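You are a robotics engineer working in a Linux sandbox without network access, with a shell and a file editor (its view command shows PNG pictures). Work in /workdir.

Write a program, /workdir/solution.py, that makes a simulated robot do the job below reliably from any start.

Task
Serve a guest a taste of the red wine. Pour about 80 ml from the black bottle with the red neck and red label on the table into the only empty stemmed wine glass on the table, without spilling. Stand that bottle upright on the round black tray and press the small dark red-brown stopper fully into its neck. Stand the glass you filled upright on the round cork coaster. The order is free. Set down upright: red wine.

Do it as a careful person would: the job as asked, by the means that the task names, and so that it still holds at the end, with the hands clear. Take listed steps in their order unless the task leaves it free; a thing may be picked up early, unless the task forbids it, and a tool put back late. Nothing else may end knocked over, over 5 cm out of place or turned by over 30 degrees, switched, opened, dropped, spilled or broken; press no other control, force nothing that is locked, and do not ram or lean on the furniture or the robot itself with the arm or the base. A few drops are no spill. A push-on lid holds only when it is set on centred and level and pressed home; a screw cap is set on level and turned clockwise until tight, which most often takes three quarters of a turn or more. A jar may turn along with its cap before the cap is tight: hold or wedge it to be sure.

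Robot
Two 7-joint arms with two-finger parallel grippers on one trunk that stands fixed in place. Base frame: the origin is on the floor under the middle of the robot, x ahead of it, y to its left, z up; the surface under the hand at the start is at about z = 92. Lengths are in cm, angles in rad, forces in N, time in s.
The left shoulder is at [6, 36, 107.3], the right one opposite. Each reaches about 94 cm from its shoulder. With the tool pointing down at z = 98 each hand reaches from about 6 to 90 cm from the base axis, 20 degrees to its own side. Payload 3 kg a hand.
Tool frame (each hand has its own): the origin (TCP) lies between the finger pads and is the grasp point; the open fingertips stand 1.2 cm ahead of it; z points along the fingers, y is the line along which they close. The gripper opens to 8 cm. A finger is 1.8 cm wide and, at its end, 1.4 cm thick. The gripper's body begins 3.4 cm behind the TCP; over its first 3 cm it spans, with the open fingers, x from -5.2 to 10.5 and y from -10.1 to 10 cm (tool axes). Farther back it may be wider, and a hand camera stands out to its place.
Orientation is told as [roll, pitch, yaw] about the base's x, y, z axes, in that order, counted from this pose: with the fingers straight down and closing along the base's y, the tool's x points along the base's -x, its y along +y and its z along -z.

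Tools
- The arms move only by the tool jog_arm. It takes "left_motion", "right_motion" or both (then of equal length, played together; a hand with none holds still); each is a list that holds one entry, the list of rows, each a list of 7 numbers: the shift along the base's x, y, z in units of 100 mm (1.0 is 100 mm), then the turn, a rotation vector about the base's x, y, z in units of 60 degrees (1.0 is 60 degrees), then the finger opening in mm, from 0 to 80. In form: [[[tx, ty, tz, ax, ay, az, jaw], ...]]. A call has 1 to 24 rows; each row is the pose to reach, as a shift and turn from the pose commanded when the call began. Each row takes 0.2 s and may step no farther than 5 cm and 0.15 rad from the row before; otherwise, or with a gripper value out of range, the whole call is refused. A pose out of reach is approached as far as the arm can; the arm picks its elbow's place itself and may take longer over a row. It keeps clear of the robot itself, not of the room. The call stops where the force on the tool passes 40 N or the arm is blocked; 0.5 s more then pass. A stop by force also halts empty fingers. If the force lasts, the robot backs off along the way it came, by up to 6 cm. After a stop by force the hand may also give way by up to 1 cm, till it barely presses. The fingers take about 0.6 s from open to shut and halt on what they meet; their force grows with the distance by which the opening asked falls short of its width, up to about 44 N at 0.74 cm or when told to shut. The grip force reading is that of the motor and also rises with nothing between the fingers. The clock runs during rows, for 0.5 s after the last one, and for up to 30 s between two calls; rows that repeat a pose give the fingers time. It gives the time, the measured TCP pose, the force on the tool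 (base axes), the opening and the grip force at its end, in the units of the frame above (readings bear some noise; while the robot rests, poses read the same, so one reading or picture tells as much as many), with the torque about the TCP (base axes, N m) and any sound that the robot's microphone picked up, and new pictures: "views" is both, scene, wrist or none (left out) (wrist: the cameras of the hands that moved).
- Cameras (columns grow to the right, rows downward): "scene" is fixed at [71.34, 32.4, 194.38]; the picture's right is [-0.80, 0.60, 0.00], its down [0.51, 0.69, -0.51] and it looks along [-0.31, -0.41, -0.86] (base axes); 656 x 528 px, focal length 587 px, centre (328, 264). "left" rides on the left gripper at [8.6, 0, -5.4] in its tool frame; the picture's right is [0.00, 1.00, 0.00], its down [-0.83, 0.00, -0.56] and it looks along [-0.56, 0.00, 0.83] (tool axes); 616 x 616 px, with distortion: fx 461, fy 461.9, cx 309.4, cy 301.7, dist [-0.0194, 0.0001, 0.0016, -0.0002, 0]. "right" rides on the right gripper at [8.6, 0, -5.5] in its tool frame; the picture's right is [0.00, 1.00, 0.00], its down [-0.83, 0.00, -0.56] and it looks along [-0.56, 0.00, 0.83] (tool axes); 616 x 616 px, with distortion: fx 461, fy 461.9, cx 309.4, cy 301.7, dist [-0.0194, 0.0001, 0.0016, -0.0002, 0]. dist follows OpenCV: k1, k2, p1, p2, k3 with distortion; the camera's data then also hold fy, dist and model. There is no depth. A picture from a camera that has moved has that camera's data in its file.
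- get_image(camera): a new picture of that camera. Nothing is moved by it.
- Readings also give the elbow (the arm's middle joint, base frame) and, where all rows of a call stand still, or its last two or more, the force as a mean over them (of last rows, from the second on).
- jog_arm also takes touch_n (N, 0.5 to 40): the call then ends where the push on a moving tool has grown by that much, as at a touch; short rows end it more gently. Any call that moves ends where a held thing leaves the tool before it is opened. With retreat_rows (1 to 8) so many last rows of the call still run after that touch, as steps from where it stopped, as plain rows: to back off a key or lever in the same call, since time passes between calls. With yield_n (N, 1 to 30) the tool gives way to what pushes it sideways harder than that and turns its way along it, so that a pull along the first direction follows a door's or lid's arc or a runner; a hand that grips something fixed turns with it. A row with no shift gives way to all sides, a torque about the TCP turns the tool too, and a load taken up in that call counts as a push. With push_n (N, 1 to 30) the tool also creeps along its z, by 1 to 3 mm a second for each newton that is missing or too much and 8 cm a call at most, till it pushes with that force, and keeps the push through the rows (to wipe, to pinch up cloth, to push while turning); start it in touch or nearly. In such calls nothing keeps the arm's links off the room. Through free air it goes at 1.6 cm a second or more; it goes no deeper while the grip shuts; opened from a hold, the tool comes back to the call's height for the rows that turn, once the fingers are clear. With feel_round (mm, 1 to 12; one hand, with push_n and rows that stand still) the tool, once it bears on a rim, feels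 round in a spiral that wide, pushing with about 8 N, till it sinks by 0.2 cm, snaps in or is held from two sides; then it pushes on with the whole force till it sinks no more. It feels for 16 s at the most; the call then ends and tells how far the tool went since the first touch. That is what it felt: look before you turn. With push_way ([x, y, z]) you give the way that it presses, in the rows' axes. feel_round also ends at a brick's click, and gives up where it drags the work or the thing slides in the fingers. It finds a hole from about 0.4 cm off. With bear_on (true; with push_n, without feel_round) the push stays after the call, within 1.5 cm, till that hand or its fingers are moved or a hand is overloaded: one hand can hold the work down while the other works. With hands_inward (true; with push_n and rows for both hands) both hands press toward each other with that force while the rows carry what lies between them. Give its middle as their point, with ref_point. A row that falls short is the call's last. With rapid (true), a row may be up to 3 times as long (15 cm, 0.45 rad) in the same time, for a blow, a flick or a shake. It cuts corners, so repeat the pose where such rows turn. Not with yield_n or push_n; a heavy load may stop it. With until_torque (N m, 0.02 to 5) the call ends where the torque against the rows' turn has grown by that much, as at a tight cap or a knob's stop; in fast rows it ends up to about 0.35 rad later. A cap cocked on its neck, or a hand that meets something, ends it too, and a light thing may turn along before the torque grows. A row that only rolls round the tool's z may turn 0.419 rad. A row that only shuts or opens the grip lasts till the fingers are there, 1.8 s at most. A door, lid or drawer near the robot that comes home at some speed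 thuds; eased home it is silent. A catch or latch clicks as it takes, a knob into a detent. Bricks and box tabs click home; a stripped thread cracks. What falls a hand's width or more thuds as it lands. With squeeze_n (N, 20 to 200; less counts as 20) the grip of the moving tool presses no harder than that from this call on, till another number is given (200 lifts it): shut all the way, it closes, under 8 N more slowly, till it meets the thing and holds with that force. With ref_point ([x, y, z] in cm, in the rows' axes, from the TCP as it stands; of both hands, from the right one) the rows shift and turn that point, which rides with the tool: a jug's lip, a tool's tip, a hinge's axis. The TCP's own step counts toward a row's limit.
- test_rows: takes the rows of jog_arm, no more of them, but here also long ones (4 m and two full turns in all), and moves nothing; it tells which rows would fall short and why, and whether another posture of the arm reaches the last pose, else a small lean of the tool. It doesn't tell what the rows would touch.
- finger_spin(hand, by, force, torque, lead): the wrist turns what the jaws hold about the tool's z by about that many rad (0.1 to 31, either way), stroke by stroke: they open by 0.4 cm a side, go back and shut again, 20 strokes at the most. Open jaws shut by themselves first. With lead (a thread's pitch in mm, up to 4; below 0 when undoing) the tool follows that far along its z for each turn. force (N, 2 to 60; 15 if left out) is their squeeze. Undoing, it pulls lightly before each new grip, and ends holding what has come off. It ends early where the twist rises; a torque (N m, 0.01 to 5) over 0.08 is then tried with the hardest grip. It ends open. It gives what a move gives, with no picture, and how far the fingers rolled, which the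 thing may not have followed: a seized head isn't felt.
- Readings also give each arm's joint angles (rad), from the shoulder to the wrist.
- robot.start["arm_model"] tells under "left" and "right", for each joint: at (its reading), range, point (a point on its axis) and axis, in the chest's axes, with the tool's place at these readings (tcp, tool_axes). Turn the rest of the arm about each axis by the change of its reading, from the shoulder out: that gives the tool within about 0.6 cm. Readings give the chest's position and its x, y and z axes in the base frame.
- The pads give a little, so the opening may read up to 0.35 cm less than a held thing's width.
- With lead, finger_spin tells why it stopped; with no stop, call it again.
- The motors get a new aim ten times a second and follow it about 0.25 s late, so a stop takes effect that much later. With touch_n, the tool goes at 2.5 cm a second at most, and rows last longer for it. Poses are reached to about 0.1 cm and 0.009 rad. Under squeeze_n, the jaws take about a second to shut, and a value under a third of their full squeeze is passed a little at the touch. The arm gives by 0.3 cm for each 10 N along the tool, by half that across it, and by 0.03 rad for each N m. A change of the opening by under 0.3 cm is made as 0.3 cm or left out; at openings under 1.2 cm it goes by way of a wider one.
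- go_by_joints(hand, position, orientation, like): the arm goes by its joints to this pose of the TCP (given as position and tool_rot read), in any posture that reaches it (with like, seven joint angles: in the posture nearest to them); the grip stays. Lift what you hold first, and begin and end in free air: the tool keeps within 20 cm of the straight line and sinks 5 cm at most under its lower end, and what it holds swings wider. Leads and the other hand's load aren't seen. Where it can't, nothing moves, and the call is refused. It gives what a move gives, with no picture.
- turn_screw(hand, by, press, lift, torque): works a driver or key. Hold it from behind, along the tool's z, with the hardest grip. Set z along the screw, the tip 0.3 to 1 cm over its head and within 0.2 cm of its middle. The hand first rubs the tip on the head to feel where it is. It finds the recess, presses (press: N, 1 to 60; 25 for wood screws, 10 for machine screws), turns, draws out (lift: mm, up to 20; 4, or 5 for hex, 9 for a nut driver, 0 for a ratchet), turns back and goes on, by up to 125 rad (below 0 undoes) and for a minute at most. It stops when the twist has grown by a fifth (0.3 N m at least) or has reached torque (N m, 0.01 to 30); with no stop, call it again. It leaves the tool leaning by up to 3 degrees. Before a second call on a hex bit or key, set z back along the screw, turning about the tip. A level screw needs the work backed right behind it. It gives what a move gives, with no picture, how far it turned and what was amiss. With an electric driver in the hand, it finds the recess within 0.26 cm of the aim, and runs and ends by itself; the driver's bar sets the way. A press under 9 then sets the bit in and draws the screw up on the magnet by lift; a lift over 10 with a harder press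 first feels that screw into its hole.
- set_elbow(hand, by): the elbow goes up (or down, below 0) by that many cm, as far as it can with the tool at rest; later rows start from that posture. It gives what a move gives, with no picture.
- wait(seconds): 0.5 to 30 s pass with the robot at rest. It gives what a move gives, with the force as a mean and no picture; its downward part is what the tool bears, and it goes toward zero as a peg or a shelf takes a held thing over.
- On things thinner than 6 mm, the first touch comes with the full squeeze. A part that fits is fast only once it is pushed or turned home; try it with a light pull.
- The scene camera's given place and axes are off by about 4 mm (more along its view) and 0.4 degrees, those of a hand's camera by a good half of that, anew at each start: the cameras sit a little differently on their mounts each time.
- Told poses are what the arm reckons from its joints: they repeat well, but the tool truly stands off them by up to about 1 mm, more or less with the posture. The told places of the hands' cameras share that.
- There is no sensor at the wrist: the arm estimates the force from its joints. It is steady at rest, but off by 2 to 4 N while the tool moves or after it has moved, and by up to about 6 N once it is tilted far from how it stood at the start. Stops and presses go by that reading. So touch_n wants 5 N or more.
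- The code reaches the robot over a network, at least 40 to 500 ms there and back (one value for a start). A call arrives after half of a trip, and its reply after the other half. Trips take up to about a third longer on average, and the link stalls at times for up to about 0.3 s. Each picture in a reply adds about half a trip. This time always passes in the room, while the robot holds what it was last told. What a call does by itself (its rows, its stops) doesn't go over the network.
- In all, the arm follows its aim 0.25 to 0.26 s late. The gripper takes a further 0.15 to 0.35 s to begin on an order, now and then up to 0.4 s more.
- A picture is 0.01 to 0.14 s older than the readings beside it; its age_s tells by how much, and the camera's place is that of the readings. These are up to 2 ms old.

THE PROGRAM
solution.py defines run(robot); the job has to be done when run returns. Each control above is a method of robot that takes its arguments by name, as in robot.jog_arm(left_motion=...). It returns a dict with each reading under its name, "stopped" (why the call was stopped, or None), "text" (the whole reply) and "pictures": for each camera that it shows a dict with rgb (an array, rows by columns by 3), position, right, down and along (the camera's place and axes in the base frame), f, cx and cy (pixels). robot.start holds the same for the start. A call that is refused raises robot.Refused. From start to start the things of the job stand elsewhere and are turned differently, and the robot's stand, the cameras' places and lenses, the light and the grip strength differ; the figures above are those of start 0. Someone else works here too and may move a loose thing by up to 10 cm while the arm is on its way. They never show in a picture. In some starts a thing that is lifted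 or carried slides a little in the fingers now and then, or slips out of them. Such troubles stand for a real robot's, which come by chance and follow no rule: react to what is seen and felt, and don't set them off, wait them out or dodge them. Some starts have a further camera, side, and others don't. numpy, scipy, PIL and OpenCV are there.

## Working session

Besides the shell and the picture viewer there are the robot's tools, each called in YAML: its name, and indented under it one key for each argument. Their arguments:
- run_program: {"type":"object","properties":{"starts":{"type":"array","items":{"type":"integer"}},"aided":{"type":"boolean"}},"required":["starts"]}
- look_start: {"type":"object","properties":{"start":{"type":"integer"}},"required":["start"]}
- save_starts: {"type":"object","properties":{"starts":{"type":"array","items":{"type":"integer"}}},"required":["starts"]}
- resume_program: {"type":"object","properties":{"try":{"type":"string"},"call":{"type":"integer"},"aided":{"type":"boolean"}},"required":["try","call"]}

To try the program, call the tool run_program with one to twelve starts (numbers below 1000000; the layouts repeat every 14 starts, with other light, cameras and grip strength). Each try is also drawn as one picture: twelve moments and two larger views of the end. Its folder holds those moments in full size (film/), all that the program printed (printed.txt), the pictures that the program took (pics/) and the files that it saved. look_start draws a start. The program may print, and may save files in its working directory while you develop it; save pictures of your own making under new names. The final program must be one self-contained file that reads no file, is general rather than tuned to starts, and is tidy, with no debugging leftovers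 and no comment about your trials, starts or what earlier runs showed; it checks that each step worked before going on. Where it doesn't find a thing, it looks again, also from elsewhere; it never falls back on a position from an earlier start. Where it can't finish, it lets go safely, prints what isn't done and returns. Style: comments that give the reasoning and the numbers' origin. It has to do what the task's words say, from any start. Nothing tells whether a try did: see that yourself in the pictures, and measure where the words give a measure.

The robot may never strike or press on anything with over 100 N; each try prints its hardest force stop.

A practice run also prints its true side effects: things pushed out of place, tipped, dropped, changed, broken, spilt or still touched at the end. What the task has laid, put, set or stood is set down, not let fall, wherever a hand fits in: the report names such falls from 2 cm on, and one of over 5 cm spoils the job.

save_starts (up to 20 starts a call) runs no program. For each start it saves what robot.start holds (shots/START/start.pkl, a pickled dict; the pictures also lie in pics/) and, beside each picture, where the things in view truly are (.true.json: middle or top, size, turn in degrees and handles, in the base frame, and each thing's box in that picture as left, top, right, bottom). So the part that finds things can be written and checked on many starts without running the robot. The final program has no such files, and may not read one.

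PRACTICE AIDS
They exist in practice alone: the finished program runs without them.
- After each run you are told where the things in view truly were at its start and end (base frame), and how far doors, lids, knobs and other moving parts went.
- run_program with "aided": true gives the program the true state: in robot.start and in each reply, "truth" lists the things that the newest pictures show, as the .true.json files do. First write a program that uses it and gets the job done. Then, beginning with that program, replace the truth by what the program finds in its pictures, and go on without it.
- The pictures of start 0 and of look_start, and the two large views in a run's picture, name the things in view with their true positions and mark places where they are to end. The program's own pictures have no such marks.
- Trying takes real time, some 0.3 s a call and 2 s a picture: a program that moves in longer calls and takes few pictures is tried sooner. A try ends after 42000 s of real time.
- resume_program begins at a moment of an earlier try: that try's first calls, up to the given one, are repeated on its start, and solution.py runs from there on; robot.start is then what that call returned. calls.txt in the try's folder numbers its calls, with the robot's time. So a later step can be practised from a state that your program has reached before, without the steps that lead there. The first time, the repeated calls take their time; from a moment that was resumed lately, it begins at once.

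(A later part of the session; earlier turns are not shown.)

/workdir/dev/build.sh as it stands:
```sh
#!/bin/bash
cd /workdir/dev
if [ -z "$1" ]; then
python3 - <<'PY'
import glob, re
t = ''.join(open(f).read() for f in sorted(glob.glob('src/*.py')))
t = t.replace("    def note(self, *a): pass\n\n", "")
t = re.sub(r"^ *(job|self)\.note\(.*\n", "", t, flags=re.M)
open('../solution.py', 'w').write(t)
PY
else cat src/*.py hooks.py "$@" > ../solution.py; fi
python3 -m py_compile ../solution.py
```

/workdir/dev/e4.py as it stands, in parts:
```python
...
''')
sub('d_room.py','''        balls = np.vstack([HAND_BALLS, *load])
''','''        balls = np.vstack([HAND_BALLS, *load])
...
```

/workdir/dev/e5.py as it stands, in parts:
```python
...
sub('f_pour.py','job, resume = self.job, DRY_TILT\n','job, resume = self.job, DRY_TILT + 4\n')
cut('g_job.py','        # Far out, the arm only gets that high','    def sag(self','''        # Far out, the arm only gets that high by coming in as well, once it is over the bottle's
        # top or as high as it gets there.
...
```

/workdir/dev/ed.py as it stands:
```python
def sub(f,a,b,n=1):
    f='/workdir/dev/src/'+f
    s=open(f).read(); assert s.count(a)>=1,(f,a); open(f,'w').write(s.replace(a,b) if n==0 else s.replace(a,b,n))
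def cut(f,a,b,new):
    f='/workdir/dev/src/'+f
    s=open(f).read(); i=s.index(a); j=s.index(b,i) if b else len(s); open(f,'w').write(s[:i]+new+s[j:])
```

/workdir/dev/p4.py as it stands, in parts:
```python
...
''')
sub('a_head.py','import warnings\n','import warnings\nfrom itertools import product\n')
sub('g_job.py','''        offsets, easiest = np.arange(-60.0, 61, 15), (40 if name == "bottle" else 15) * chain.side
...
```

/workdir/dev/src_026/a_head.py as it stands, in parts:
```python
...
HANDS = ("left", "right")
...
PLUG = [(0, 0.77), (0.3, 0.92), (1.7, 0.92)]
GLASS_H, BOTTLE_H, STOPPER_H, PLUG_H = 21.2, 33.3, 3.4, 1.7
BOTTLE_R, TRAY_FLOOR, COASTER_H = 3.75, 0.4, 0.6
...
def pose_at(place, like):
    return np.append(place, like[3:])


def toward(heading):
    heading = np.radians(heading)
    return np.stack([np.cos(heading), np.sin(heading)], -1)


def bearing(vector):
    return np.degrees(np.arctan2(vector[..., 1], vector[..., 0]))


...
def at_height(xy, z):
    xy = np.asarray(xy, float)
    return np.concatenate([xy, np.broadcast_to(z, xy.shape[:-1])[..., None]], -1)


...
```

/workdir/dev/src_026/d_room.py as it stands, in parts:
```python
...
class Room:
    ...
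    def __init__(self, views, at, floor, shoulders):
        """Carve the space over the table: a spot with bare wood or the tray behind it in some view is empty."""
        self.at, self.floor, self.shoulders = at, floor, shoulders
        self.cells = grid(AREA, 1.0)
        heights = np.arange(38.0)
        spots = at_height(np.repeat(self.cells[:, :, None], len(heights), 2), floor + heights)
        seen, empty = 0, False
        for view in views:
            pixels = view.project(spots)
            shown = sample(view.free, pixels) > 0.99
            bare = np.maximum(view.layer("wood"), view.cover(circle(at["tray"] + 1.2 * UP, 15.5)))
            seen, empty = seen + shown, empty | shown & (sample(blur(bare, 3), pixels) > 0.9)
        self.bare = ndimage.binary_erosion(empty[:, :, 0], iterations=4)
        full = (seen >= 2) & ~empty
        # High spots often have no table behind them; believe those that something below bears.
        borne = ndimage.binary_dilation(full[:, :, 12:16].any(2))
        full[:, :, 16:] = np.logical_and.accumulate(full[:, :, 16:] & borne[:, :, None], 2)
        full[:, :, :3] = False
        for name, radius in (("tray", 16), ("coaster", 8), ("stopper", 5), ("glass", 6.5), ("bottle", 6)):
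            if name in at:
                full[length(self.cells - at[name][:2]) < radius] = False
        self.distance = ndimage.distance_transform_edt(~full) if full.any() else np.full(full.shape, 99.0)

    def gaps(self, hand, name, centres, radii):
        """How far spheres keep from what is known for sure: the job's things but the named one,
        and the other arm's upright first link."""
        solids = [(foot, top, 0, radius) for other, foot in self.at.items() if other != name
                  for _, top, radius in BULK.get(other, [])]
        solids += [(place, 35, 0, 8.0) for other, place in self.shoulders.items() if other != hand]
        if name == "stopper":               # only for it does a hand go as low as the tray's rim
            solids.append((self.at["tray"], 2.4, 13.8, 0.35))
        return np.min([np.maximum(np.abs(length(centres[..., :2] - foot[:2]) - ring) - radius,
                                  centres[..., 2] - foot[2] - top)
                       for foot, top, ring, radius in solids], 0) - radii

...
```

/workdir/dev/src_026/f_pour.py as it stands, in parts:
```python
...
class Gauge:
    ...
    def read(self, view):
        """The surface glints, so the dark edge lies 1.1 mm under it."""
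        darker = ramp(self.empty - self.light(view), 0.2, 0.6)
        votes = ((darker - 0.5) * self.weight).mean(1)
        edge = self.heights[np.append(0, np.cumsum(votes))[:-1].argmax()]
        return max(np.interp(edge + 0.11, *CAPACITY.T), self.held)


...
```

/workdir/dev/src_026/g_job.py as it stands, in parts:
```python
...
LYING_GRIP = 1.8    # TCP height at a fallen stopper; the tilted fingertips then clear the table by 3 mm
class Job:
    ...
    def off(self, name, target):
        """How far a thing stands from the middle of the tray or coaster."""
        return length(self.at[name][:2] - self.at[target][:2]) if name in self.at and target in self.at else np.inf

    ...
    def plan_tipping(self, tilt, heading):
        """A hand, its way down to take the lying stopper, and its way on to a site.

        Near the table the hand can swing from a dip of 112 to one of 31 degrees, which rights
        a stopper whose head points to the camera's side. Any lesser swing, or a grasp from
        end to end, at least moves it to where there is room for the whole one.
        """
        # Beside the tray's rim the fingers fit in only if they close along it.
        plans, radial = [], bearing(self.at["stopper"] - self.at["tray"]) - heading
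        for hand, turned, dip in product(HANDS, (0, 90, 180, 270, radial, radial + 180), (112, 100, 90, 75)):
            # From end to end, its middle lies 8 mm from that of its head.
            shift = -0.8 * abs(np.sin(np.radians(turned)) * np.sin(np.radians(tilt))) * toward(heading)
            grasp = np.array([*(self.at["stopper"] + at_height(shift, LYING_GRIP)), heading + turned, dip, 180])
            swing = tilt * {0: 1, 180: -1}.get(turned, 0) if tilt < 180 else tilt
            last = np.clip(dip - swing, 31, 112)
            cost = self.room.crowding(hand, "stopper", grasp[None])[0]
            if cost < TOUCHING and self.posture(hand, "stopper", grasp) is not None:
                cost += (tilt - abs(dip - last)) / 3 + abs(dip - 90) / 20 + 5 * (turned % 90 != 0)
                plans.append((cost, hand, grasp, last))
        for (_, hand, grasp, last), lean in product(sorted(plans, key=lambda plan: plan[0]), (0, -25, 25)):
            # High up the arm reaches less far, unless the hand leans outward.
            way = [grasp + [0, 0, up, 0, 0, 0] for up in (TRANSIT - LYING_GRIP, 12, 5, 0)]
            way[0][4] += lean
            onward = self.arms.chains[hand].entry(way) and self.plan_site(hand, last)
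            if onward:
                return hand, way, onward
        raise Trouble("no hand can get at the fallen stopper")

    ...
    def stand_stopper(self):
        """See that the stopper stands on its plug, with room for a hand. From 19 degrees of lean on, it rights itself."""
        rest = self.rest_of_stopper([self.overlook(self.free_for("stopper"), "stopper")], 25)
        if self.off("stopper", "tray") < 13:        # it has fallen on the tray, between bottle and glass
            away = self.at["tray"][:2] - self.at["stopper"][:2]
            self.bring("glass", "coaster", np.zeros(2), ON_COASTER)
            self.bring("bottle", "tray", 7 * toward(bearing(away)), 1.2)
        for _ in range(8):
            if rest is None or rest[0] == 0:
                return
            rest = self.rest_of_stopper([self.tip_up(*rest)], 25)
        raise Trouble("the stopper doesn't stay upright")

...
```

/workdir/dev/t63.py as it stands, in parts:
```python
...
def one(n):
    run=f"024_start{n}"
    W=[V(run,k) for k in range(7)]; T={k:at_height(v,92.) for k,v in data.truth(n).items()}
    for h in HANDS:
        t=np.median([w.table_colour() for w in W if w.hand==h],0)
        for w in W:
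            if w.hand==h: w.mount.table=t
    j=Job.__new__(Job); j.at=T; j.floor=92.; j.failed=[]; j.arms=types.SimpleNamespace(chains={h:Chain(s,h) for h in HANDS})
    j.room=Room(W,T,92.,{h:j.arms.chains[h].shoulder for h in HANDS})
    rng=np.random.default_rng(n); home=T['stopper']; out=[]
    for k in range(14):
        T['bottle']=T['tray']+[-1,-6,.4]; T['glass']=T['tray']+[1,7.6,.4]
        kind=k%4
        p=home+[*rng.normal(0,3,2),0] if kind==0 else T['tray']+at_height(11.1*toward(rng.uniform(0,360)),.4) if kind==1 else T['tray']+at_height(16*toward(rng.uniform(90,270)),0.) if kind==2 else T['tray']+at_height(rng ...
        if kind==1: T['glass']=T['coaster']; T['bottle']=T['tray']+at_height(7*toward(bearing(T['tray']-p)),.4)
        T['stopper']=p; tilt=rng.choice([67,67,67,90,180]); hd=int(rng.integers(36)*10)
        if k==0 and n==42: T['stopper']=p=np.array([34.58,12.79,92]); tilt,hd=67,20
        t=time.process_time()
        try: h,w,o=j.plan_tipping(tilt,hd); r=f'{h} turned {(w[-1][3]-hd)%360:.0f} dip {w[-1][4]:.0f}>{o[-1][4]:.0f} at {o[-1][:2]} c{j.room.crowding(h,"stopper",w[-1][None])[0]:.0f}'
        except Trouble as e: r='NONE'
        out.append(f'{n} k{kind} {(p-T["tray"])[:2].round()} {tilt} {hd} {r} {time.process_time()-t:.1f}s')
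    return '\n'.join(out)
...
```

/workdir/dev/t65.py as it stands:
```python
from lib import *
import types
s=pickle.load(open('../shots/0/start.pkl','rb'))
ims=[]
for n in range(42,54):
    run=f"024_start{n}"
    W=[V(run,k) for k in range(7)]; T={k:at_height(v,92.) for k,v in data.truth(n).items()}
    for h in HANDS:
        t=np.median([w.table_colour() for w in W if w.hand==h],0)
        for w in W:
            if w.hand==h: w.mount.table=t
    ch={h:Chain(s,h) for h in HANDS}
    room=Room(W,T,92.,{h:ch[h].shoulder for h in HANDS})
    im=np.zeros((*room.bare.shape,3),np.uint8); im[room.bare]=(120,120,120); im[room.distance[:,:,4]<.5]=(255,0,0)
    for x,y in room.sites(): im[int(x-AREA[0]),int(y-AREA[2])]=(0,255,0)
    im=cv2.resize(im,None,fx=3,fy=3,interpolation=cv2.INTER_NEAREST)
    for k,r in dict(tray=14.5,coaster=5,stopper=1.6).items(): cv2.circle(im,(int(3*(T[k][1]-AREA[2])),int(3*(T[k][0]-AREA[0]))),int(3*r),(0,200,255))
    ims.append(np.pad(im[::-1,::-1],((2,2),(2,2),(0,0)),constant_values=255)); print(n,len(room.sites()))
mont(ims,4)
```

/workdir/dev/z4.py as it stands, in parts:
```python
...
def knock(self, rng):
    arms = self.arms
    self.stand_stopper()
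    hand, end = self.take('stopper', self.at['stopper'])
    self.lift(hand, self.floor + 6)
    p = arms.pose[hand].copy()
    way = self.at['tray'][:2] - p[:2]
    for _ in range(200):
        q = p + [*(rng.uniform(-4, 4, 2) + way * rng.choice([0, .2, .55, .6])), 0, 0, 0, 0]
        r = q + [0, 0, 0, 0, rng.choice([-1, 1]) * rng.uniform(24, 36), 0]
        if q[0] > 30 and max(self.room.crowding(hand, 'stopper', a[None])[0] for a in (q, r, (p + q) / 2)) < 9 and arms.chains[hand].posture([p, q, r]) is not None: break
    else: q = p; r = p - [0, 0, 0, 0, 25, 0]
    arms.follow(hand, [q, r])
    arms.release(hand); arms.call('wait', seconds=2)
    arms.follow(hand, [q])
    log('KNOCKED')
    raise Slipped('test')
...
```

View /workdir/dev/o.png

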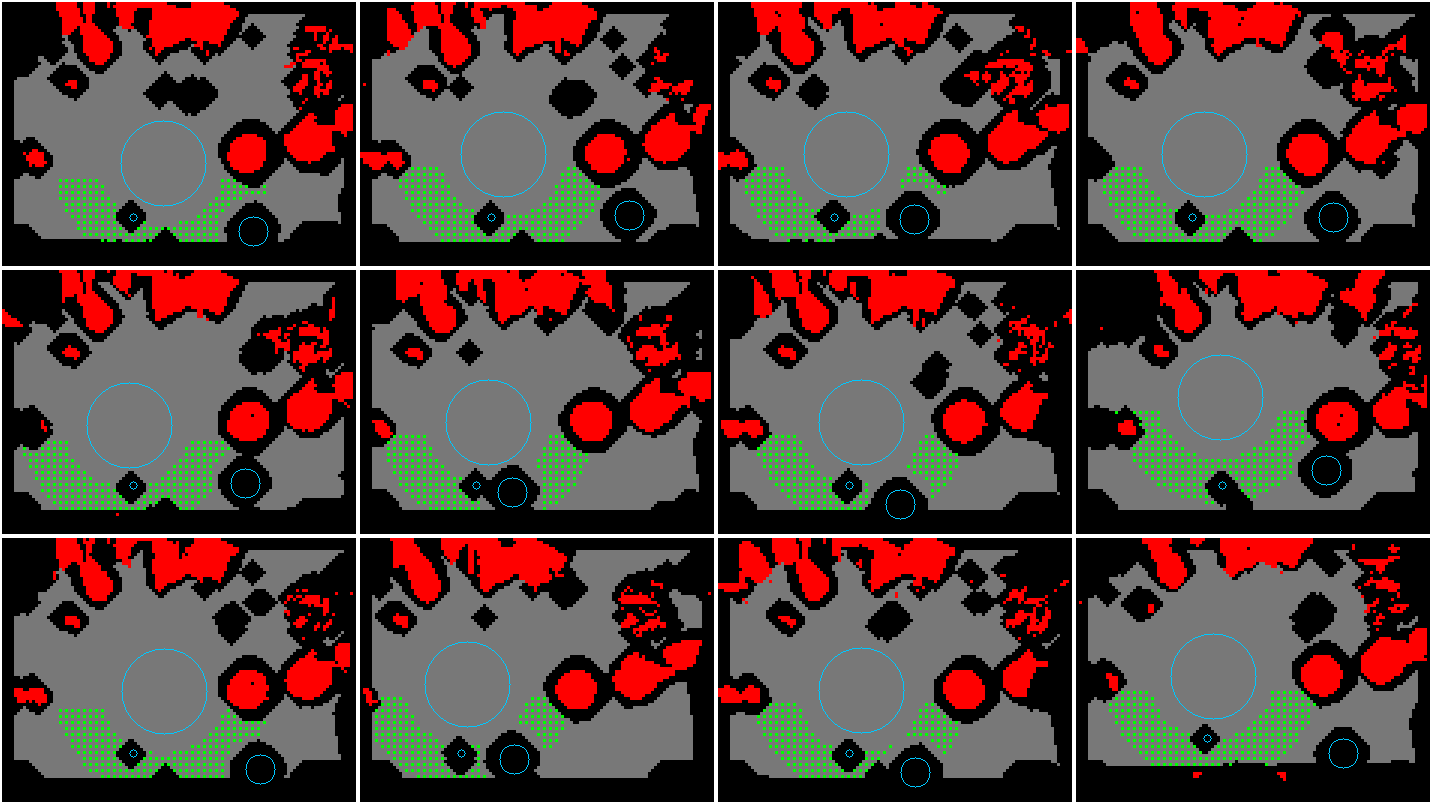

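```bash
cd /workdir/dev; cat > e6.py <<'EOF'
from ed import *
sub('d_room.py','''        self.bare = ndimage.binary_erosion(empty[:, :, 0], iterations=4)
''','''        # A stopper that topples rolls some 4 cm, and the fingers need room beyond that.
        self.bare = ndimage.distance_transform_edt(np.pad(empty[:, :, 0], 1))[1:-1, 1:-1] > 7
''')
sub('d_room.py','''        if name == "stopper":               # only for it does a hand go as low as the tray's rim
            solids.append((self.at["tray"], 2.4, 13.8, 0.35))
''','''        if name == "stopper":               # only for it does a hand go as low as the tray's rim
            solids += [(self.at["tray"], top, ring, 0.3) for top, ring in RIM]
''')
sub('a_head.py','''GLASS_H, BOTTLE_H,''','''RIM = [(1.6, 13.5), (2.4, 14.2)]        # the middle of the tray's sloping wall
GLASS_H, BOTTLE_H,''')
cut('g_job.py','''        # Beside the tray's rim the fingers fit in only if they close along it.''','''            swing = tilt *''','''        # Beside the tray's rim the fingers fit in only if they close along it and keep 5 mm
        # farther from it; for a stopper that leans on it they have to stay 1 cm higher, too.
        outward, beyond = bearing(self.at["stopper"] - self.at["tray"]), self.off("stopper", "tray") - RIM[0][1]
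        aside = 0.5 * np.sign(beyond) * (abs(beyond) < 3) * toward(outward)
        plans, turns = [], (0, 90, 180, 270, outward - heading, outward - heading + 180)
        for hand, turned, dip, higher in product(HANDS, turns, (112, 100, 90, 75), (0, 1)):
            # From end to end, its middle lies 8 mm from that of its head.
            shift = aside - 0.8 * abs(np.sin(np.radians(turned)) * np.sin(np.radians(tilt))) * toward(heading)
            grasp = np.array([*(self.at["stopper"] + at_height(shift, LYING_GRIP + higher)), heading + turned, dip, 180])
''')
sub('g_job.py','''abs(dip - 90) / 20 + 5 * (turned % 90 != 0)''','''abs(dip - 90) / 20 + 5 * (turned % 90 != 0) + 50 * higher''')
sub('g_job.py','''            if rest is None or rest[0] == 0:
                return
''','''            # What looks upright on the tray may lean on its rim, so it is taken off it in any case.
            if rest is None or rest[0] == 0 and self.off("stopper", "tray") > RIM[-1][1] + 2:
                return
''')
EOF
python3 e6.py; python3 t65.py | tr '\n' ';'; sed -i 's/tilt=rng.choice(\[67,67,67,90,180\])/tilt=rng.choice([67,67,67,90,180,0])/; s/11.1\*toward/rng.uniform(10.5,12.5)*toward/; s/at_height(16\*toward/at_height(rng.uniform(15.3,17)*toward/' t63.py; sed -i 's/{(p-T\["tray"\])\[:2\].round()} /{(p-T["tray"])[:2].round()} r{length((p-T["tray"])[:2]):.1f} /; s/ dip {w\[-1\]\[4\]:.0f}>/ z{w[-1][2]-p[2]:.1f} dip {w[-1][4]:.0f}>/' t63.py; timeout 550 python3 t63.py
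```

```text
42 98;43 156;44 97;45 156;46 146;47 133;48 118;49 182;50 122;51 105;52 111;53 179;42 k0 [-16.  11.] r19.0 67 20 left turned 270 z1.8 dip 90>90 at [30. -4.] c5 2.9s
42 k1 [10.  7.] r11.9 90 350 left turned 44 z1.8 dip 90>90 at [28. -6.] c51 0.9s
42 k2 [-10. -13.] r16.6 90 40 left turned 191 z1.8 dip 90>90 at [30. -4.] c7 0.8s
42 k3 [-13.  14.] r19.6 67 330 right turned 0 z1.8 dip 75>31 at [34. 22.] c3 2.8s
42 k0 [-18.  13.] r22.4 90 150 right turned 0 z1.8 dip 100>31 at [30. 20.] c0 3.4s
42 k1 [-10.  -4.] r11.0 0 20 left turned 0 z1.8 dip 90>90 at [30. -4.] c16 1.9s
42 k2 [-15.  -7.] r16.7 67 270 left turned 294 z1.8 dip 90>90 at [30. -4.] c16 0.9s
42 k3 [19. -3.] r18.8 67 320 NONE 2.8s
42 k0 [-20.   9.] r21.4 67 160 right turned 0 z1.8 dip 100>33 at [30. 20.] c0 2.9s
42 k1 [6. 9.] r10.6 180 240 left turned 180 z1.8 dip 112>31 at [30. -4.] c9 1.4s
42 k2 [ -2. -16.] r16.6 67 110 NONE 1.2s
42 k3 [-19.   4.] r19.0 180 60 left turned 109 z1.8 dip 112>31 at [30. -4.] c0 1.6s
42 k0 [-19.   7.] r20.0 67 80 left turned 0 z1.8 dip 100>33 at [30. -4.] c17 2.7s
42 k1 [-11.   5.] r11.8 67 290 left turned 227 z2.8 dip 90>90 at [30. -4.] c50 0.4s
44 k0 [-17.   4.] r17.5 90 140 left turned 26 z1.8 dip 90>90 at [34.  4.] c5 2.1s
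44 k1 [ 7. 11.] r12.4 0 300 left turned 118 z2.8 dip 90>90 at [48. 34.] c56 0.6s
44 k2 [-14.   8.] r15.6 67 240 left turned 90 z1.8 dip 90>90 at [34.  4.] c35 1.9s
44 k3 [20. -6.] r20.9 67 140 right turned 90 z1.8 dip 112>112 at [44. -8.] c4 6.9s
44 k0 [-24.   5.] r24.0 90 250 right turned 0 z1.8 dip 112>31 at [30. 26.] c3 3.6s
44 k1 [  3. -10.] r10.5 67 320 left turned 147 z1.8 dip 90>90 at [44. -6.] c6 3.3s
44 k2 [-9. 13.] r16.2 0 60 left turned 65 z1.8 dip 90>90 at [34.  4.] c8 0.5s
44 k3 [19. 12.] r22.8 180 190 NONE 3.6s
44 k0 [-26.   6.] r27.1 0 350 right turned 180 z1.8 dip 90>90 at [28.  8.] c0 4.3s
44 k1 [ -4. -10.] r11.1 67 270 left turned 336 z1.8 dip 90>90 at [48. 34.] c9 2.0s
44 k2 [-7. 14.] r15.8 67 270 left turned 206 z1.8 dip 100>100 at [34.  4.] c8 0.7s
44 k3 [-5. 19.] r19.6 67 70 left turned 0 z1.8 dip 100>33 at [34.  4.] c6 2.6s
44 k0 [-19.   5.] r19.3 0 180 left turned 180 z1.8 dip 90>90 at [34.  4.] c2 3.9s
44 k1 [ 9. -6.] r10.7 180 110 NONE 7.7s
47 k0 [-23.   4.] r23.7 67 160 right turned 0 z1.8 dip 100>33 at [30. 26.] c0 3.3s
47 k1 [10. -2.] r10.7 67 110 right turned 58 z1.8 dip 112>112 at [42. -6.] c29 4.8s
47 k2 [ -7. -14.] r15.6 67 180 right turned 64 z1.8 dip 100>100 at [42. -6.] c48 0.4s
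47 k3 [  0. -17.] r17.4 0 280 right turned 0 z1.8 dip 90>90 at [40. -8.] c11 0.9s
47 k0 [-20.   7.] r21.5 67 210 right turned 0 z1.8 dip 100>33 at [32. 26.] c2 3.0s
47 k1 [-4. 11.] r11.4 67 250 left turned 222 z1.8 dip 100>100 at [ 30. -12.] c63 2.9s
47 k2 [-10.  14.] r16.8 67 210 left turned 270 z1.8 dip 90>90 at [34. -8.] c8 0.8s
47 k3 [-16.  -5.] r16.5 0 40 left turned 158 z1.8 dip 90>90 at [34. -8.] c6 1.2s
47 k0 [-21.   6.] r21.9 0 340 right turned 0 z1.8 dip 90>90 at [36. -6.] c0 3.2s
47 k1 [ -1. -12.] r11.9 90 250 right turned 13 z1.8 dip 90>90 at [ 40. -10.] c60 2.5s
47 k2 [-13.  10.] r16.2 67 150 left turned 0 z1.8 dip 90>31 at [38. -4.] c18 2.5s
47 k3 [23. -1.] r23.2 67 300 NONE 3.6s
47 k0 [-23.   7.] r23.8 90 230 right turned 0 z1.8 dip 112>31 at [30. 26.] c3 3.1s
47 k1 [11. -4.] r12.2 67 340 NONE 7.9s
49 k0 [-28.   3.] r28.1 67 140 left turned 0 z1.8 dip 90>31 at [40. 10.] c0 2.3s
49 k1 [ -7. -10.] r11.7 90 0 right turned 236 z2.8 dip 90>90 at [44. -6.] c49 1.8s
49 k2 [ -0. -17.] r16.6 67 180 right turned 90 z1.8 dip 100>100 at [ 44. -16.] c9 1.2s
49 k3 [ 13. -11.] r16.9 67 220 NONE 6.8s
49 k0 [-22.   3.] r22.4 67 330 left turned 0 z1.8 dip 90>31 at [40. 10.] c0 2.0s
49 k1 [12.  1.] r11.6 67 50 NONE 1.8s
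49 k2 [-2. 17.] r16.6 67 300 left turned 157 z1.8 dip 100>100 at [48. 26.] c9 0.3s
49 k3 [19.  4.] r19.1 67 30 NONE 2.6s
49 k0 [-25.   4.] r25.5 0 310 left turned 180 z1.8 dip 90>90 at [40. 10.] c0 2.1s
49 k1 [  7. -10.] r11.9 67 80 NONE 4.3s
49 k2 [-15.  -3.] r15.4 67 20 left turned 173 z1.8 dip 90>90 at [40.  4.] c34 1.1s
49 k3 [  2. -17.] r17.4 67 180 right turned 90 z1.8 dip 90>90 at [ 46. -12.] c6 1.2s
49 k0 [-29.  -2.] r29.5 67 220 left turned 0 z1.8 dip 100>33 at [36.  0.] c0 2.0s
49 k1 [ -5. -10.] r11.3 0 100 right turned 146 z1.8 dip 90>90 at [44. -6.] c36 2.4s
51 k0 [-25.   0.] r25.0 67 90 right turned 180 z1.8 dip 75>112 at [38. -4.] c3 4.8s
51 k1 [  2. -11.] r10.9 0 70 left turned 33 z1.8 dip 100>100 at [46.  0.] c14 3.1s
51 k2 [-12. -11.] r16.7 67 150 left turned 72 z1.8 dip 90>90 at [40. -4.] c16 0.7s
51 k3 [ 17. -11.] r19.9 67 280 NONE 10.8s
51 k0 [-22.   8.] r23.7 180 140 right turned 90 z1.8 dip 112>31 at [30. 32.] c3 3.5s
51 k1 [ 3. 12.] r12.5 67 140 left turned 296 z2.8 dip 100>100 at [46.  0.] c53 3.8s
51 k2 [-16.  -4.] r16.9 90 260 left turned 294 z1.8 dip 90>90 at [38. -4.] c9 0.7s
51 k3 [ 2. 21.] r20.8 67 10 left turned 0 z1.8 dip 112>45 at [42.  0.] c18 1.4s
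51 k0 [-27.   6.] r27.5 90 30 right turned 0 z1.8 dip 90>31 at [30. 32.] c0 5.4s
51 k1 [-11.   1.] r10.8 67 120 left turned 55 z1.8 dip 100>100 at [46.  0.] c8 4.2s
51 k2 [-14.   8.] r16.3 67 200 left turned 312 z1.8 dip 90>90 at [40. -4.] c16 0.9s
51 k3 [ 13. -17.] r21.1 90 10 right turned 0 z1.8 dip 75>31 at [44.  2.] c3 3.9s
51 k0 [-23.   5.] r23.8 67 40 right turned 0 z1.8 dip 100>33 at [30. 32.] c2 4.1s
51 k1 [ -3. -11.] r11.6 67 350 right turned 270 z2.8 dip 90>90 at [44.  2.] c49 4.2s
53 k0 [-20.  -1.] r20.5 180 110 left turned 90 z1.8 dip 112>31 at [36.  4.] c0 2.1s
53 k1 [10.  8.] r12.4 67 230 left turned 270 z1.8 dip 90>90 at [48. 32.] c56 2.6s
53 k2 [-14.  -9.] r16.7 180 350 left turned 224 z1.8 dip 112>31 at [40. -2.] c8 0.4s
53 k3 [-6. 21.] r22.2 0 100 left turned 0 z1.8 dip 100>100 at [48. 32.] c4 2.8s
53 k0 [-19.   2.] r19.2 67 60 left turned 270 z1.8 dip 90>90 at [36.  4.] c2 2.1s
53 k1 [10. -7.] r12.1 67 250 NONE 4.6s
53 k2 [ -9. -13.] r15.4 67 130 left turned 105 z1.8 dip 90>90 at [ 40. -10.] c34 0.5s
53 k3 [17.  2.] r16.6 90 240 NONE 1.1s
53 k0 [-20.   0.] r20.3 180 180 left turned 0 z1.8 dip 112>31 at [36.  4.] c1 2.5s
53 k1 [12. -1.] r12.3 0 120 NONE 1.5s
53 k2 [ -4. -15.] r15.5 90 170 right turned 90 z1.8 dip 100>100 at [ 44. -14.] c47 0.9s
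53 k3 [ -2. -24.] r23.9 0 10 right turned 90 z1.8 dip 90>90 at [ 44. -14.] c3 3.2s
53 k0 [-25.   2.] r24.8 67 170 right turned 0 z1.8 dip 112>45 at [36.  4.] c5 3.1s
53 k1 [-9. -8.] r11.8 180 180 left turned 40 z1.8 dip 112>31 at [40. -2.] c63 0.7s
```

```bash
cd /workdir/dev; python3 - <<'EOF'
t=open('z4.py').read()
t=t.replace("q = p + [*(rng.uniform(-4, 4, 2) + way * rng.choice([0, .2, .55, .6])), 0, 0, 0, 0]",
 "q = pose_at(at_height(self.at['tray'][:2] + (rng.uniform(10.5,12.5) if self.knocks == 1 else rng.uniform(15,17)) * toward(bearing(-way) + rng.uniform(-25, 25)), p[2]), p)")
open('z7.py','w').write(t)
EOF
./build.sh z7.py
```

```text
(no output)
```

run_program:
  starts: [43,45,47,48,50,51]
  aided: true

```text
start 43: the program ran to its end; ended at 820 s after 407 calls; force stops 0; side effects: none; picture: runs/027_start43/film.png
truly, at the start (base frame, cm): red wine bottle middle [69.3, -14.4, 108.6], turned 117.0 degrees; white wine glass middle [75.7, 21.6, 102.6], turned 25.0 degrees; round tray middle [53.2, 8.0, 93.2], turned -90.0 degrees; coaster middle [32.8, -33.7, 92.3], turned 66.0 degrees
truly, at the end (base frame, cm): red wine bottle middle [53.0, 7.9, 109.0], turned 148.0 degrees; white wine glass middle [32.7, -33.7, 103.2], turned 28.0 degrees; round tray middle [53.3, 8.0, 93.2], turned -90.0 degrees; coaster middle [32.8, -33.7, 92.3], turned 66.0 degrees
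Trouble: test.
Trouble: the left hand lost its hold.
Trouble: the left hand lost its hold.
Trouble: the right hand lost its hold.
Trouble: the stopper isn't to be seen under the hand.
Trouble: the right arm didn't get there: it fell short.
Trouble: the right arm didn't get there: it fell short.
Trouble: the right arm didn't get there: it fell short.
Trouble: the right arm didn't get there: it fell short.
Trouble: the right arm didn't get there: it fell short.
Not done: pouring 80 ml (the glass holds 0 ml).
Not done: pressing the stopper in.

start 45: the program ran to its end; ended at 525 s after 307 calls; force stops 0; side effects: none; picture: runs/027_start45/film.png
truly, at the start (base frame, cm): red wine bottle middle [79.3, -27.3, 108.6], turned 174.0 degrees; white wine glass middle [75.5, 8.1, 102.6], turned -151.0 degrees; round tray middle [53.3, 13.0, 93.2], turned -90.0 degrees; coaster middle [32.0, -29.7, 92.3], turned -23.0 degrees
truly, at the end (base frame, cm): red wine bottle middle [53.1, 13.2, 109.0], turned -132.0 degrees; white wine glass middle [32.1, -29.9, 103.2], turned -155.0 degrees; round tray middle [53.2, 13.0, 93.2], turned -90.0 degrees; coaster middle [32.0, -29.7, 92.3], turned -23.0 degrees
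Trouble: the bottle slid 3.3 cm through the fingers.
Trouble: the bottle slid 5.0 cm through the fingers.
Trouble: test.
Trouble: the left hand lost its hold.
Not done: pouring 80 ml (the glass holds 0 ml).

start 47: the program ran to its end; ended at 800 s after 404 calls; force stops 0; side effects: none; picture: runs/027_start47/film.png
truly, at the start (base frame, cm): red wine bottle middle [86.4, -24.0, 108.6], turned 18.0 degrees; white wine glass middle [76.3, 19.1, 102.6], turned -9.0 degrees; round tray middle [53.3, 13.0, 93.2], turned -90.0 degrees; coaster middle [29.8, 5.0, 92.3], turned -130.0 degrees
truly, at the end (base frame, cm): red wine bottle middle [53.2, 13.1, 109.0], turned 58.0 degrees; white wine glass middle [29.7, 5.0, 103.2], turned -6.0 degrees; round tray middle [53.3, 13.0, 93.2], turned -90.0 degrees; coaster middle [29.8, 5.0, 92.3], turned -130.0 degrees
Trouble: the bottle slid 3.1 cm through the fingers.
Trouble: test.
Trouble: no hand can get at the fallen stopper.
Trouble: no hand can get at the fallen stopper.
Trouble: no hand can get at the fallen stopper.
Trouble: the stopper isn't to be seen under the hand.
Trouble: the stopper isn't to be seen under the hand.
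Trouble: the stopper isn't to be seen under the hand.
Not done: pouring 80 ml (the glass holds 0 ml).
Not done: pressing the stopper in.

start 48: the program ran to its end; ended at 869 s after 390 calls; force stops 0; side effects: none; picture: runs/027_start48/film.png
truly, at the start (base frame, cm): red wine bottle middle [66.5, -16.3, 108.6], turned -115.0 degrees; white wine glass middle [74.1, 15.4, 102.6], turned 90.0 degrees; round tray middle [53.3, 8.0, 93.2], turned -90.0 degrees; coaster middle [25.7, -5.0, 92.3], turned -57.0 degrees; dark chocolate middle [52.1, -24.9, 93.3], turned 109.0 degrees; dark chocolate middle [50.9, -27.9, 93.3], turned -157.0 degrees; dark chocolate middle [55.1, -26.1, 93.3], turned 23.0 degrees; dark chocolate middle [53.9, -29.1, 93.3], turned -66.0 degrees; small dish middle [53.0, -27.0, 93.0], turned -90.0 degrees
truly, at the end (base frame, cm): red wine bottle middle [53.4, 7.9, 109.0], turned -91.0 degrees; white wine glass middle [26.0, -5.2, 103.2], turned 72.0 degrees; round tray middle [53.3, 8.0, 93.2], turned -90.0 degrees; coaster middle [25.7, -5.0, 92.3], turned -57.0 degrees
Trouble: test.
Trouble: the stopper isn't to be seen under the hand.
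Trouble: the bottle isn't to be seen under the hand.
Trouble: the bottle wasn't found.
Trouble: no hand can get at the fallen stopper.
Trouble: the stopper isn't to be seen under the hand.
Trouble: the hand met something on its way round the stopper.
Not done: pouring 80 ml (the glass holds 0 ml).
Not done: pressing the stopper in.

start 50: the program ran to its end; ended at 804 s after 379 calls; force stops 0; side effects: none; picture: runs/027_start50/film.png
truly, at the start (base frame, cm): red wine bottle middle [72.4, -19.7, 108.6], turned 147.0 degrees; white wine glass middle [74.0, 0.4, 102.6], turned -90.0 degrees; round tray middle [52.7, 1.9, 93.2], turned -177.0 degrees; coaster middle [26.9, -30.2, 92.3], turned 35.0 degrees
truly, at the end (base frame, cm): red wine bottle middle [52.3, 1.9, 109.0], turned 173.0 degrees; white wine glass middle [26.8, -30.2, 103.2], turned -72.0 degrees; round tray middle [52.7, 1.9, 93.2], turned -177.0 degrees; coaster middle [26.9, -30.2, 92.3], turned 35.0 degrees
Trouble: test.
Trouble: the left jaws shut to 3.98 cm, not to 3.45 cm.
Trouble: the left jaws shut to 4.0 cm, not to 3.45 cm.
Trouble: the left jaws shut to 3.98 cm, not to 3.45 cm.
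Trouble: the left hand lost its hold.
Not done: pouring 80 ml (the glass holds 0 ml).

start 51: the program ran to its end; ended at 526 s after 255 calls; force stops 0; side effects: none; picture: runs/027_start51/film.png
truly, at the start (base frame, cm): red wine bottle middle [85.0, -11.7, 108.6], turned 113.0 degrees; white wine glass middle [77.7, 14.5, 102.6], turned -5.0 degrees; round tray middle [55.3, 20.0, 93.2], turned 94.0 degrees; coaster middle [30.2, 4.6, 92.3], turned -132.0 degrees
truly, at the end (base frame, cm): red wine bottle middle [54.7, 20.6, 109.0], turned 151.0 degrees; white wine glass middle [30.1, 4.7, 103.2], turned 39.0 degrees; round tray middle [55.3, 20.0, 93.2], turned 94.0 degrees; coaster middle [30.2, 4.6, 92.3], turned -132.0 degrees; red wine stopper middle [54.7, 20.6, 125.6], turned 147.0 degrees
Trouble: the left hand lost its hold.
Trouble: test.
Trouble: the left hand lost its hold.
Not done: pouring 80 ml (the glass holds 0 ml).
```

```bash
cd /workdir/runs; for s in 43 47 48; do echo == $s; grep -n "KNOCK\|TROUBLE\|STEP st\|rest\| stopper \[" 027_start$s/log.txt | cut -c1-130 | tail -n +5; done
```

```text
== 43
66:   v027 stopper [32.11 11.95 92.  ] score 0.205  err [ 0.11 -0.05  0.  ] 0.0
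74:KNOCKED
80:   v029 rest [ 49.39  11.81  92.4   90.   110.  ] score 0.723  true [31.9 12.  97.9  0. ]
131:   v048 rest [ 49.46  12.03  92.4   90.   110.  ] score 0.734  true [49.7 11.2 91.7 90. ]
140:   v049 rest [ 33.75   1.99  92.    67.   350.  ] score 0.671  true [33.   1.9 90.7 67. ]
143:   v050 rest [ 33.82   1.78  92.    67.   350.  ] score 0.663  true [33.   1.9 90.7 67. ]
154:STEP stopper 331.1 wall 19:15:04
156:   v051 rest [ 28.31   2.13  92.    67.   170.  ] score 0.613  true [33.   1.9 90.7 67. ]
159:   v052 rest [ 28.61   2.28  92.    67.   170.  ] score 0.765  true [29.3  2.2 90.7 68. ]
165:TROUBLE the left hand lost its hold
170:STEP stopper 372.3 wall 19:16:05
172:   v053 rest [ 25.6    7.46  92.   180.     0.  ] score 0.631  true [29.3  2.2 90.7 68. ]
176:   v054 rest [ 25.73   7.67  92.   180.     0.  ] score 0.806  true [ 25.7   7.7  92.  180. ]
180:TROUBLE the right hand lost its hold
185:STEP stopper 410.9 wall 19:16:53
188:   v055 rest [25.57  7.44 92.    0.    0.  ] score 0.000 NOT FOUND true [ 25.7   7.7  92.  180. ]
190:   v056 stopper [38.6  16.19 92.  ] score 0.000 NOT FOUND err [12.9   8.49  0.  ] 180.0
191:TROUBLE the stopper isn't to be seen under the hand
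204:   v061 stopper [28.05 36.72 92.  ] score 0.043 NOT FOUND err [ 2.35 29.02  0.  ] 180.0
206:   v062 stopper [33.48  7.24 92.  ] score 0.000 NOT FOUND err [ 7.78 -0.46  0.  ] 180.0
207:   v062 rest [ 27.    35.19  92.    90.   240.  ] score 0.818  true [ 25.7   7.7  92.  180. ]
215:STEP stopper 472.6 wall 19:18:18
218:   v065 rest [ 26.9   35.63  92.    67.   230.  ] score 0.694  true [ 25.7   7.7  92.  180. ]
222:TROUBLE the right arm didn't get there: it fell short
236:   v070 stopper [51.79 49.77 92.  ] score 0.034 NOT FOUND err [26.09 42.07  0.  ] 180.0
238:   v071 stopper [26.83 37.76 92.  ] score 0.077 NOT FOUND err [ 1.13 30.06  0.  ] 180.0
239:   v071 rest [ 26.97  35.9   92.    67.   240.  ] score 0.675  true [ 25.7   7.7  92.  180. ]
242:STEP stopper 525.0 wall 19:19:38
243:   v072 rest [ 26.96  35.65  92.    67.   230.  ] score 0.692  true [ 25.7   7.7  92.  180. ]
247:TROUBLE the right arm didn't get there: it fell short
261:   v077 stopper [27.58 35.89 92.  ] score 0.026 NOT FOUND err [ 1.88 28.19  0.  ] 180.0
263:   v078 stopper [27.15 37.02 92.  ] score 0.081  err [ 1.45 29.32  0.  ] 180.0
269:STEP stopper 587.8 wall 19:21:05
272:   v080 rest [ 26.95  35.66  92.    67.   230.  ] score 0.675  true [ 25.7   7.7  92.  180. ]
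276:TROUBLE the right arm didn't get there: it fell short
290:   v085 stopper [28.09 36.74 92.  ] score 0.046 NOT FOUND err [ 2.39 29.04  0.  ] 180.0
292:   v086 stopper [27.12 37.05 92.  ] score 0.084  err [ 1.42 29.35  0.  ] 180.0
297:STEP stopper 648.1 wall 19:22:34
299:   v088 rest [ 26.98  35.6   92.    67.   230.  ] score 0.583  true [ 25.7   7.7  92.  180. ]
303:TROUBLE the right arm didn't get there: it fell short
317:   v093 stopper [51.7  49.83 92.  ] score 0.037 NOT FOUND err [26.   42.13  0.  ] 180.0
319:   v094 stopper [27.16 37.09 92.  ] score 0.080 NOT FOUND err [ 1.46 29.39  0.  ] 180.0
320:   v094 rest [ 26.85  35.93  92.    67.   240.  ] score 0.685  true [ 25.7   7.7  92.  180. ]
326:STEP stopper 714.2 wall 19:24:10
329:   v096 rest [ 27.01  35.7   92.    67.   230.  ] score 0.639  true [ 25.7   7.7  92.  180. ]
333:TROUBLE the right arm didn't get there: it fell short
== 47
83:   v031 stopper [32.06 17.07 92.  ] score 0.335  err [0.06 0.07 0.  ] 0.0
85:   v032 stopper [31.99 17.03 92.  ] score 0.272  err [-0.01  0.03  0.  ] 0.0
93:KNOCKED
99:   v034 rest [41.6  16.98 92.4   0.    0.  ] score 0.592  true [31.9 17.  98.   0. ]
147:   v052 rest [ 40.99  17.15  92.    67.   150.  ] score 0.422  true [42.1 16.6 91.4 47. ]
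149:   v052 rest [ 40.99  17.15  92.    67.   150.  ] score 0.422  true [42.1 16.6 91.4 47. ]
162:   v057 stopper [41.5  16.87 92.4 ] score 0.096  err [-0.6   0.27  1.  ] 47.0
165:STEP stopper 339.2 wall 19:16:51
167:   v058 rest [41.62 17.07 92.4   0.    0.  ] score 0.547  true [42.1 16.6 91.4 47. ]
191:   v067 rest [ 41.03  17.13  92.    67.   150.  ] score 0.459  true [42.1 16.6 91.4 47. ]
193:   v067 rest [ 41.03  17.13  92.    67.   150.  ] score 0.459  true [42.1 16.6 91.4 47. ]
194:TROUBLE no hand can get at the fallen stopper
207:   v072 stopper [41.62 16.86 92.4 ] score 0.088  err [-0.48  0.26  1.  ] 47.0
212:STEP stopper 450.2 wall 19:19:32
214:   v074 rest [41.69 17.07 92.4   0.    0.  ] score 0.492  true [42.1 16.6 91.4 47. ]
215:TROUBLE no hand can get at the fallen stopper
228:   v079 stopper [41.68 16.9  92.4 ] score 0.074 NOT FOUND err [-0.42  0.3   1.  ] 47.0
230:   v080 stopper [41.3  17.55 92.4 ] score 0.296  err [-0.8   0.95  1.  ] 47.0
235:STEP stopper 498.9 wall 19:20:49
237:   v082 rest [41.62 17.05 92.4   0.    0.  ] score 0.497  true [42.1 16.6 91.4 47. ]
240:   v083 rest [ 41.29  17.02  92.4   67.   150.  ] score 0.442  true [42.1 16.6 91.4 47. ]
242:   v083 rest [ 41.29  17.02  92.4   67.   150.  ] score 0.442  true [42.1 16.6 91.4 47. ]
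245:   v084 rest [ 41.31  17.02  92.4   67.   150.  ] score 0.440  true [42.1 16.6 91.4 47. ]
255:   v085 rest [28. -8. 92.  0.  0.] score 0.000 NOT FOUND true [27.8 -7.7 90.7 67. ]
258:   v086 stopper [27.24 -6.82 92.  ] score 0.074 NOT FOUND err [-0.56  0.88  1.3 ] 67.0
259:TROUBLE the stopper isn't to be seen under the hand
272:   v091 stopper [28.43 -7.63 92.  ] score 0.036 NOT FOUND err [0.63 0.07 1.3 ] 67.0
274:   v092 stopper [29.03 -7.07 92.  ] score 0.019 NOT FOUND err [1.23 0.63 1.3 ] 67.0
275:   v092 rest [ 27.47  -6.96  92.    67.   130.  ] score 0.639  true [27.8 -7.7 90.7 67. ]
278:STEP stopper 612.9 wall 19:23:42
279:   v093 rest [27.47 -6.96 92.    0.    0.  ] score 0.000 NOT FOUND true [27.8 -7.7 90.7 67. ]
284:   v096 stopper [28.12 -7.94 92.  ] score 0.046 NOT FOUND err [ 0.32 -0.24  1.3 ] 67.0
285:TROUBLE the stopper isn't to be seen under the hand
300:   v101 stopper [28.56 -7.45 92.  ] score 0.033 NOT FOUND err [0.76 0.25 1.3 ] 67.0
302:   v102 stopper [28.19 -4.01 92.  ] score 0.009 NOT FOUND err [0.39 3.69 1.3 ] 67.0
303:   v102 rest [ 27.34  -6.97  92.    67.   130.  ] score 0.572  true [27.8 -7.7 90.7 67. ]
308:STEP stopper 686.9 wall 19:25:34
310:   v104 rest [27.34 -6.97 92.    0.    0.  ] score 0.000 NOT FOUND true [27.8 -7.7 90.7 67. ]
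315:   v107 stopper [28.09 -7.92 92.  ] score 0.046 NOT FOUND err [ 0.29 -0.22  1.3 ] 67.0
316:TROUBLE the stopper isn't to be seen under the hand
== 48
66:   v027 stopper [32.04 12.   92.  ] score 0.233  err [0.04 0.   0.  ] 0.0
74:KNOCKED
80:   v029 rest [ 42.37  12.44  92.4   90.   160.  ] score 0.699  true [32.  12.  97.9  0. ]
131:   v048 rest [ 42.3   12.51  92.4   90.   160.  ] score 0.797  true [43.1 12.1 91.7 90. ]
140:   v049 rest [48.29 30.42 92.   90.   40.  ] score 0.767  true [47.7 29.8 91.4 90. ]
143:   v050 rest [48.39 30.43 92.   90.   40.  ] score 0.802  true [47.7 29.8 91.4 90. ]
152:   v051 rest [48. 30. 92.  0.  0.] score 0.000 NOT FOUND true [47.7 29.8 91.3 90. ]
154:   v052 stopper [47.77 29.68 92.  ] score 0.061 NOT FOUND err [ 0.07 -0.12  0.7 ] 90.0
167:   v057 stopper [47.3  29.62 92.  ] score 0.038 NOT FOUND err [-0.4  -0.18  0.7 ] 90.0
169:   v058 stopper [47.07 31.08 92.  ] score 0.072 NOT FOUND err [-0.63  1.28  0.7 ] 90.0
170:   v058 rest [ 46.96  29.32  92.    90.   210.  ] score 0.690  true [47.7 29.8 91.3 90. ]
173:STEP stopper 423.8 wall 19:17:29
177:TROUBLE the bottle isn't to be seen under the hand
191:   v065 stopper [51.63 49.79 92.  ] score 0.035 NOT FOUND err [ 3.93 19.99  0.7 ] 90.0
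193:   v066 stopper [47.07 31.04 92.  ] score 0.081  err [-0.63  1.24  0.7 ] 90.0
199:TROUBLE the bottle wasn't found
213:   v072 stopper [47.57 29.38 92.  ] score 0.034 NOT FOUND err [-0.13 -0.42  0.7 ] 90.0
215:   v073 stopper [46.93 30.97 92.  ] score 0.079 NOT FOUND err [-0.77  1.17  0.7 ] 90.0
216:   v073 rest [ 46.97  29.28  92.    90.   210.  ] score 0.686  true [47.7 29.8 91.3 90. ]
221:STEP stopper 533.4 wall 19:19:59
223:   v075 rest [ 47.    29.34  92.    90.   220.  ] score 0.718  true [47.7 29.8 91.3 90. ]
224:TROUBLE no hand can get at the fallen stopper
237:   v080 stopper [47.37 29.47 92.  ] score 0.033 NOT FOUND err [-0.33 -0.33  0.7 ] 90.0
239:   v081 stopper [47.1  31.04 92.  ] score 0.080 NOT FOUND err [-0.6   1.24  0.7 ] 90.0
240:   v081 rest [ 47.    29.26  92.    90.   210.  ] score 0.710  true [47.7 29.8 91.3 90. ]
245:STEP stopper 607.2 wall 19:22:13
247:   v083 rest [ 47.07  29.25  92.    90.   220.  ] score 0.676  true [47.7 29.8 91.3 90. ]
252:   v084 rest [ 46.89  29.28  92.    90.   220.  ] score 0.584  true [47.7 29.8 91.3 90. ]
262:   v085 rest [ 40. -10.  92.   0.   0.] score 0.000 NOT FOUND true [39.3 -9.6 91.4 90. ]
265:   v087 stopper [ 39.21 -10.37  92.  ] score 0.032 NOT FOUND err [-0.09 -0.77  0.6 ] 90.0
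266:TROUBLE the stopper isn't to be seen under the hand
281:   v092 stopper [39.24 -9.72 92.  ] score 0.043 NOT FOUND err [-0.06 -0.12  0.6 ] 90.0
283:   v093 stopper [39.81 -8.64 92.  ] score 0.054 NOT FOUND err [0.51 0.96 0.6 ] 90.0
284:   v093 rest [ 38.46  -9.51  92.    90.   170.  ] score 0.715  true [39.3 -9.6 91.4 90. ]
289:STEP stopper 744.4 wall 19:25:53
291:   v095 rest [ 38.47  -9.41  92.    90.   170.  ] score 0.694  true [39.3 -9.6 91.4 90. ]
295:   v096 rest [ 38.35  -9.41  92.    67.   170.  ] score 0.437  true [39.3 -9.6 91.4 90. ]
297:   v096 rest [ 38.35  -9.41  92.    67.   170.  ] score 0.437  true [39.3 -9.6 91.4 90. ]
300:   v097 rest [ 38.36  -9.42  92.    67.   170.  ] score 0.469  true [39.3 -9.6 91.4 90. ]
302:TROUBLE the hand met something on its way round the stopper
```

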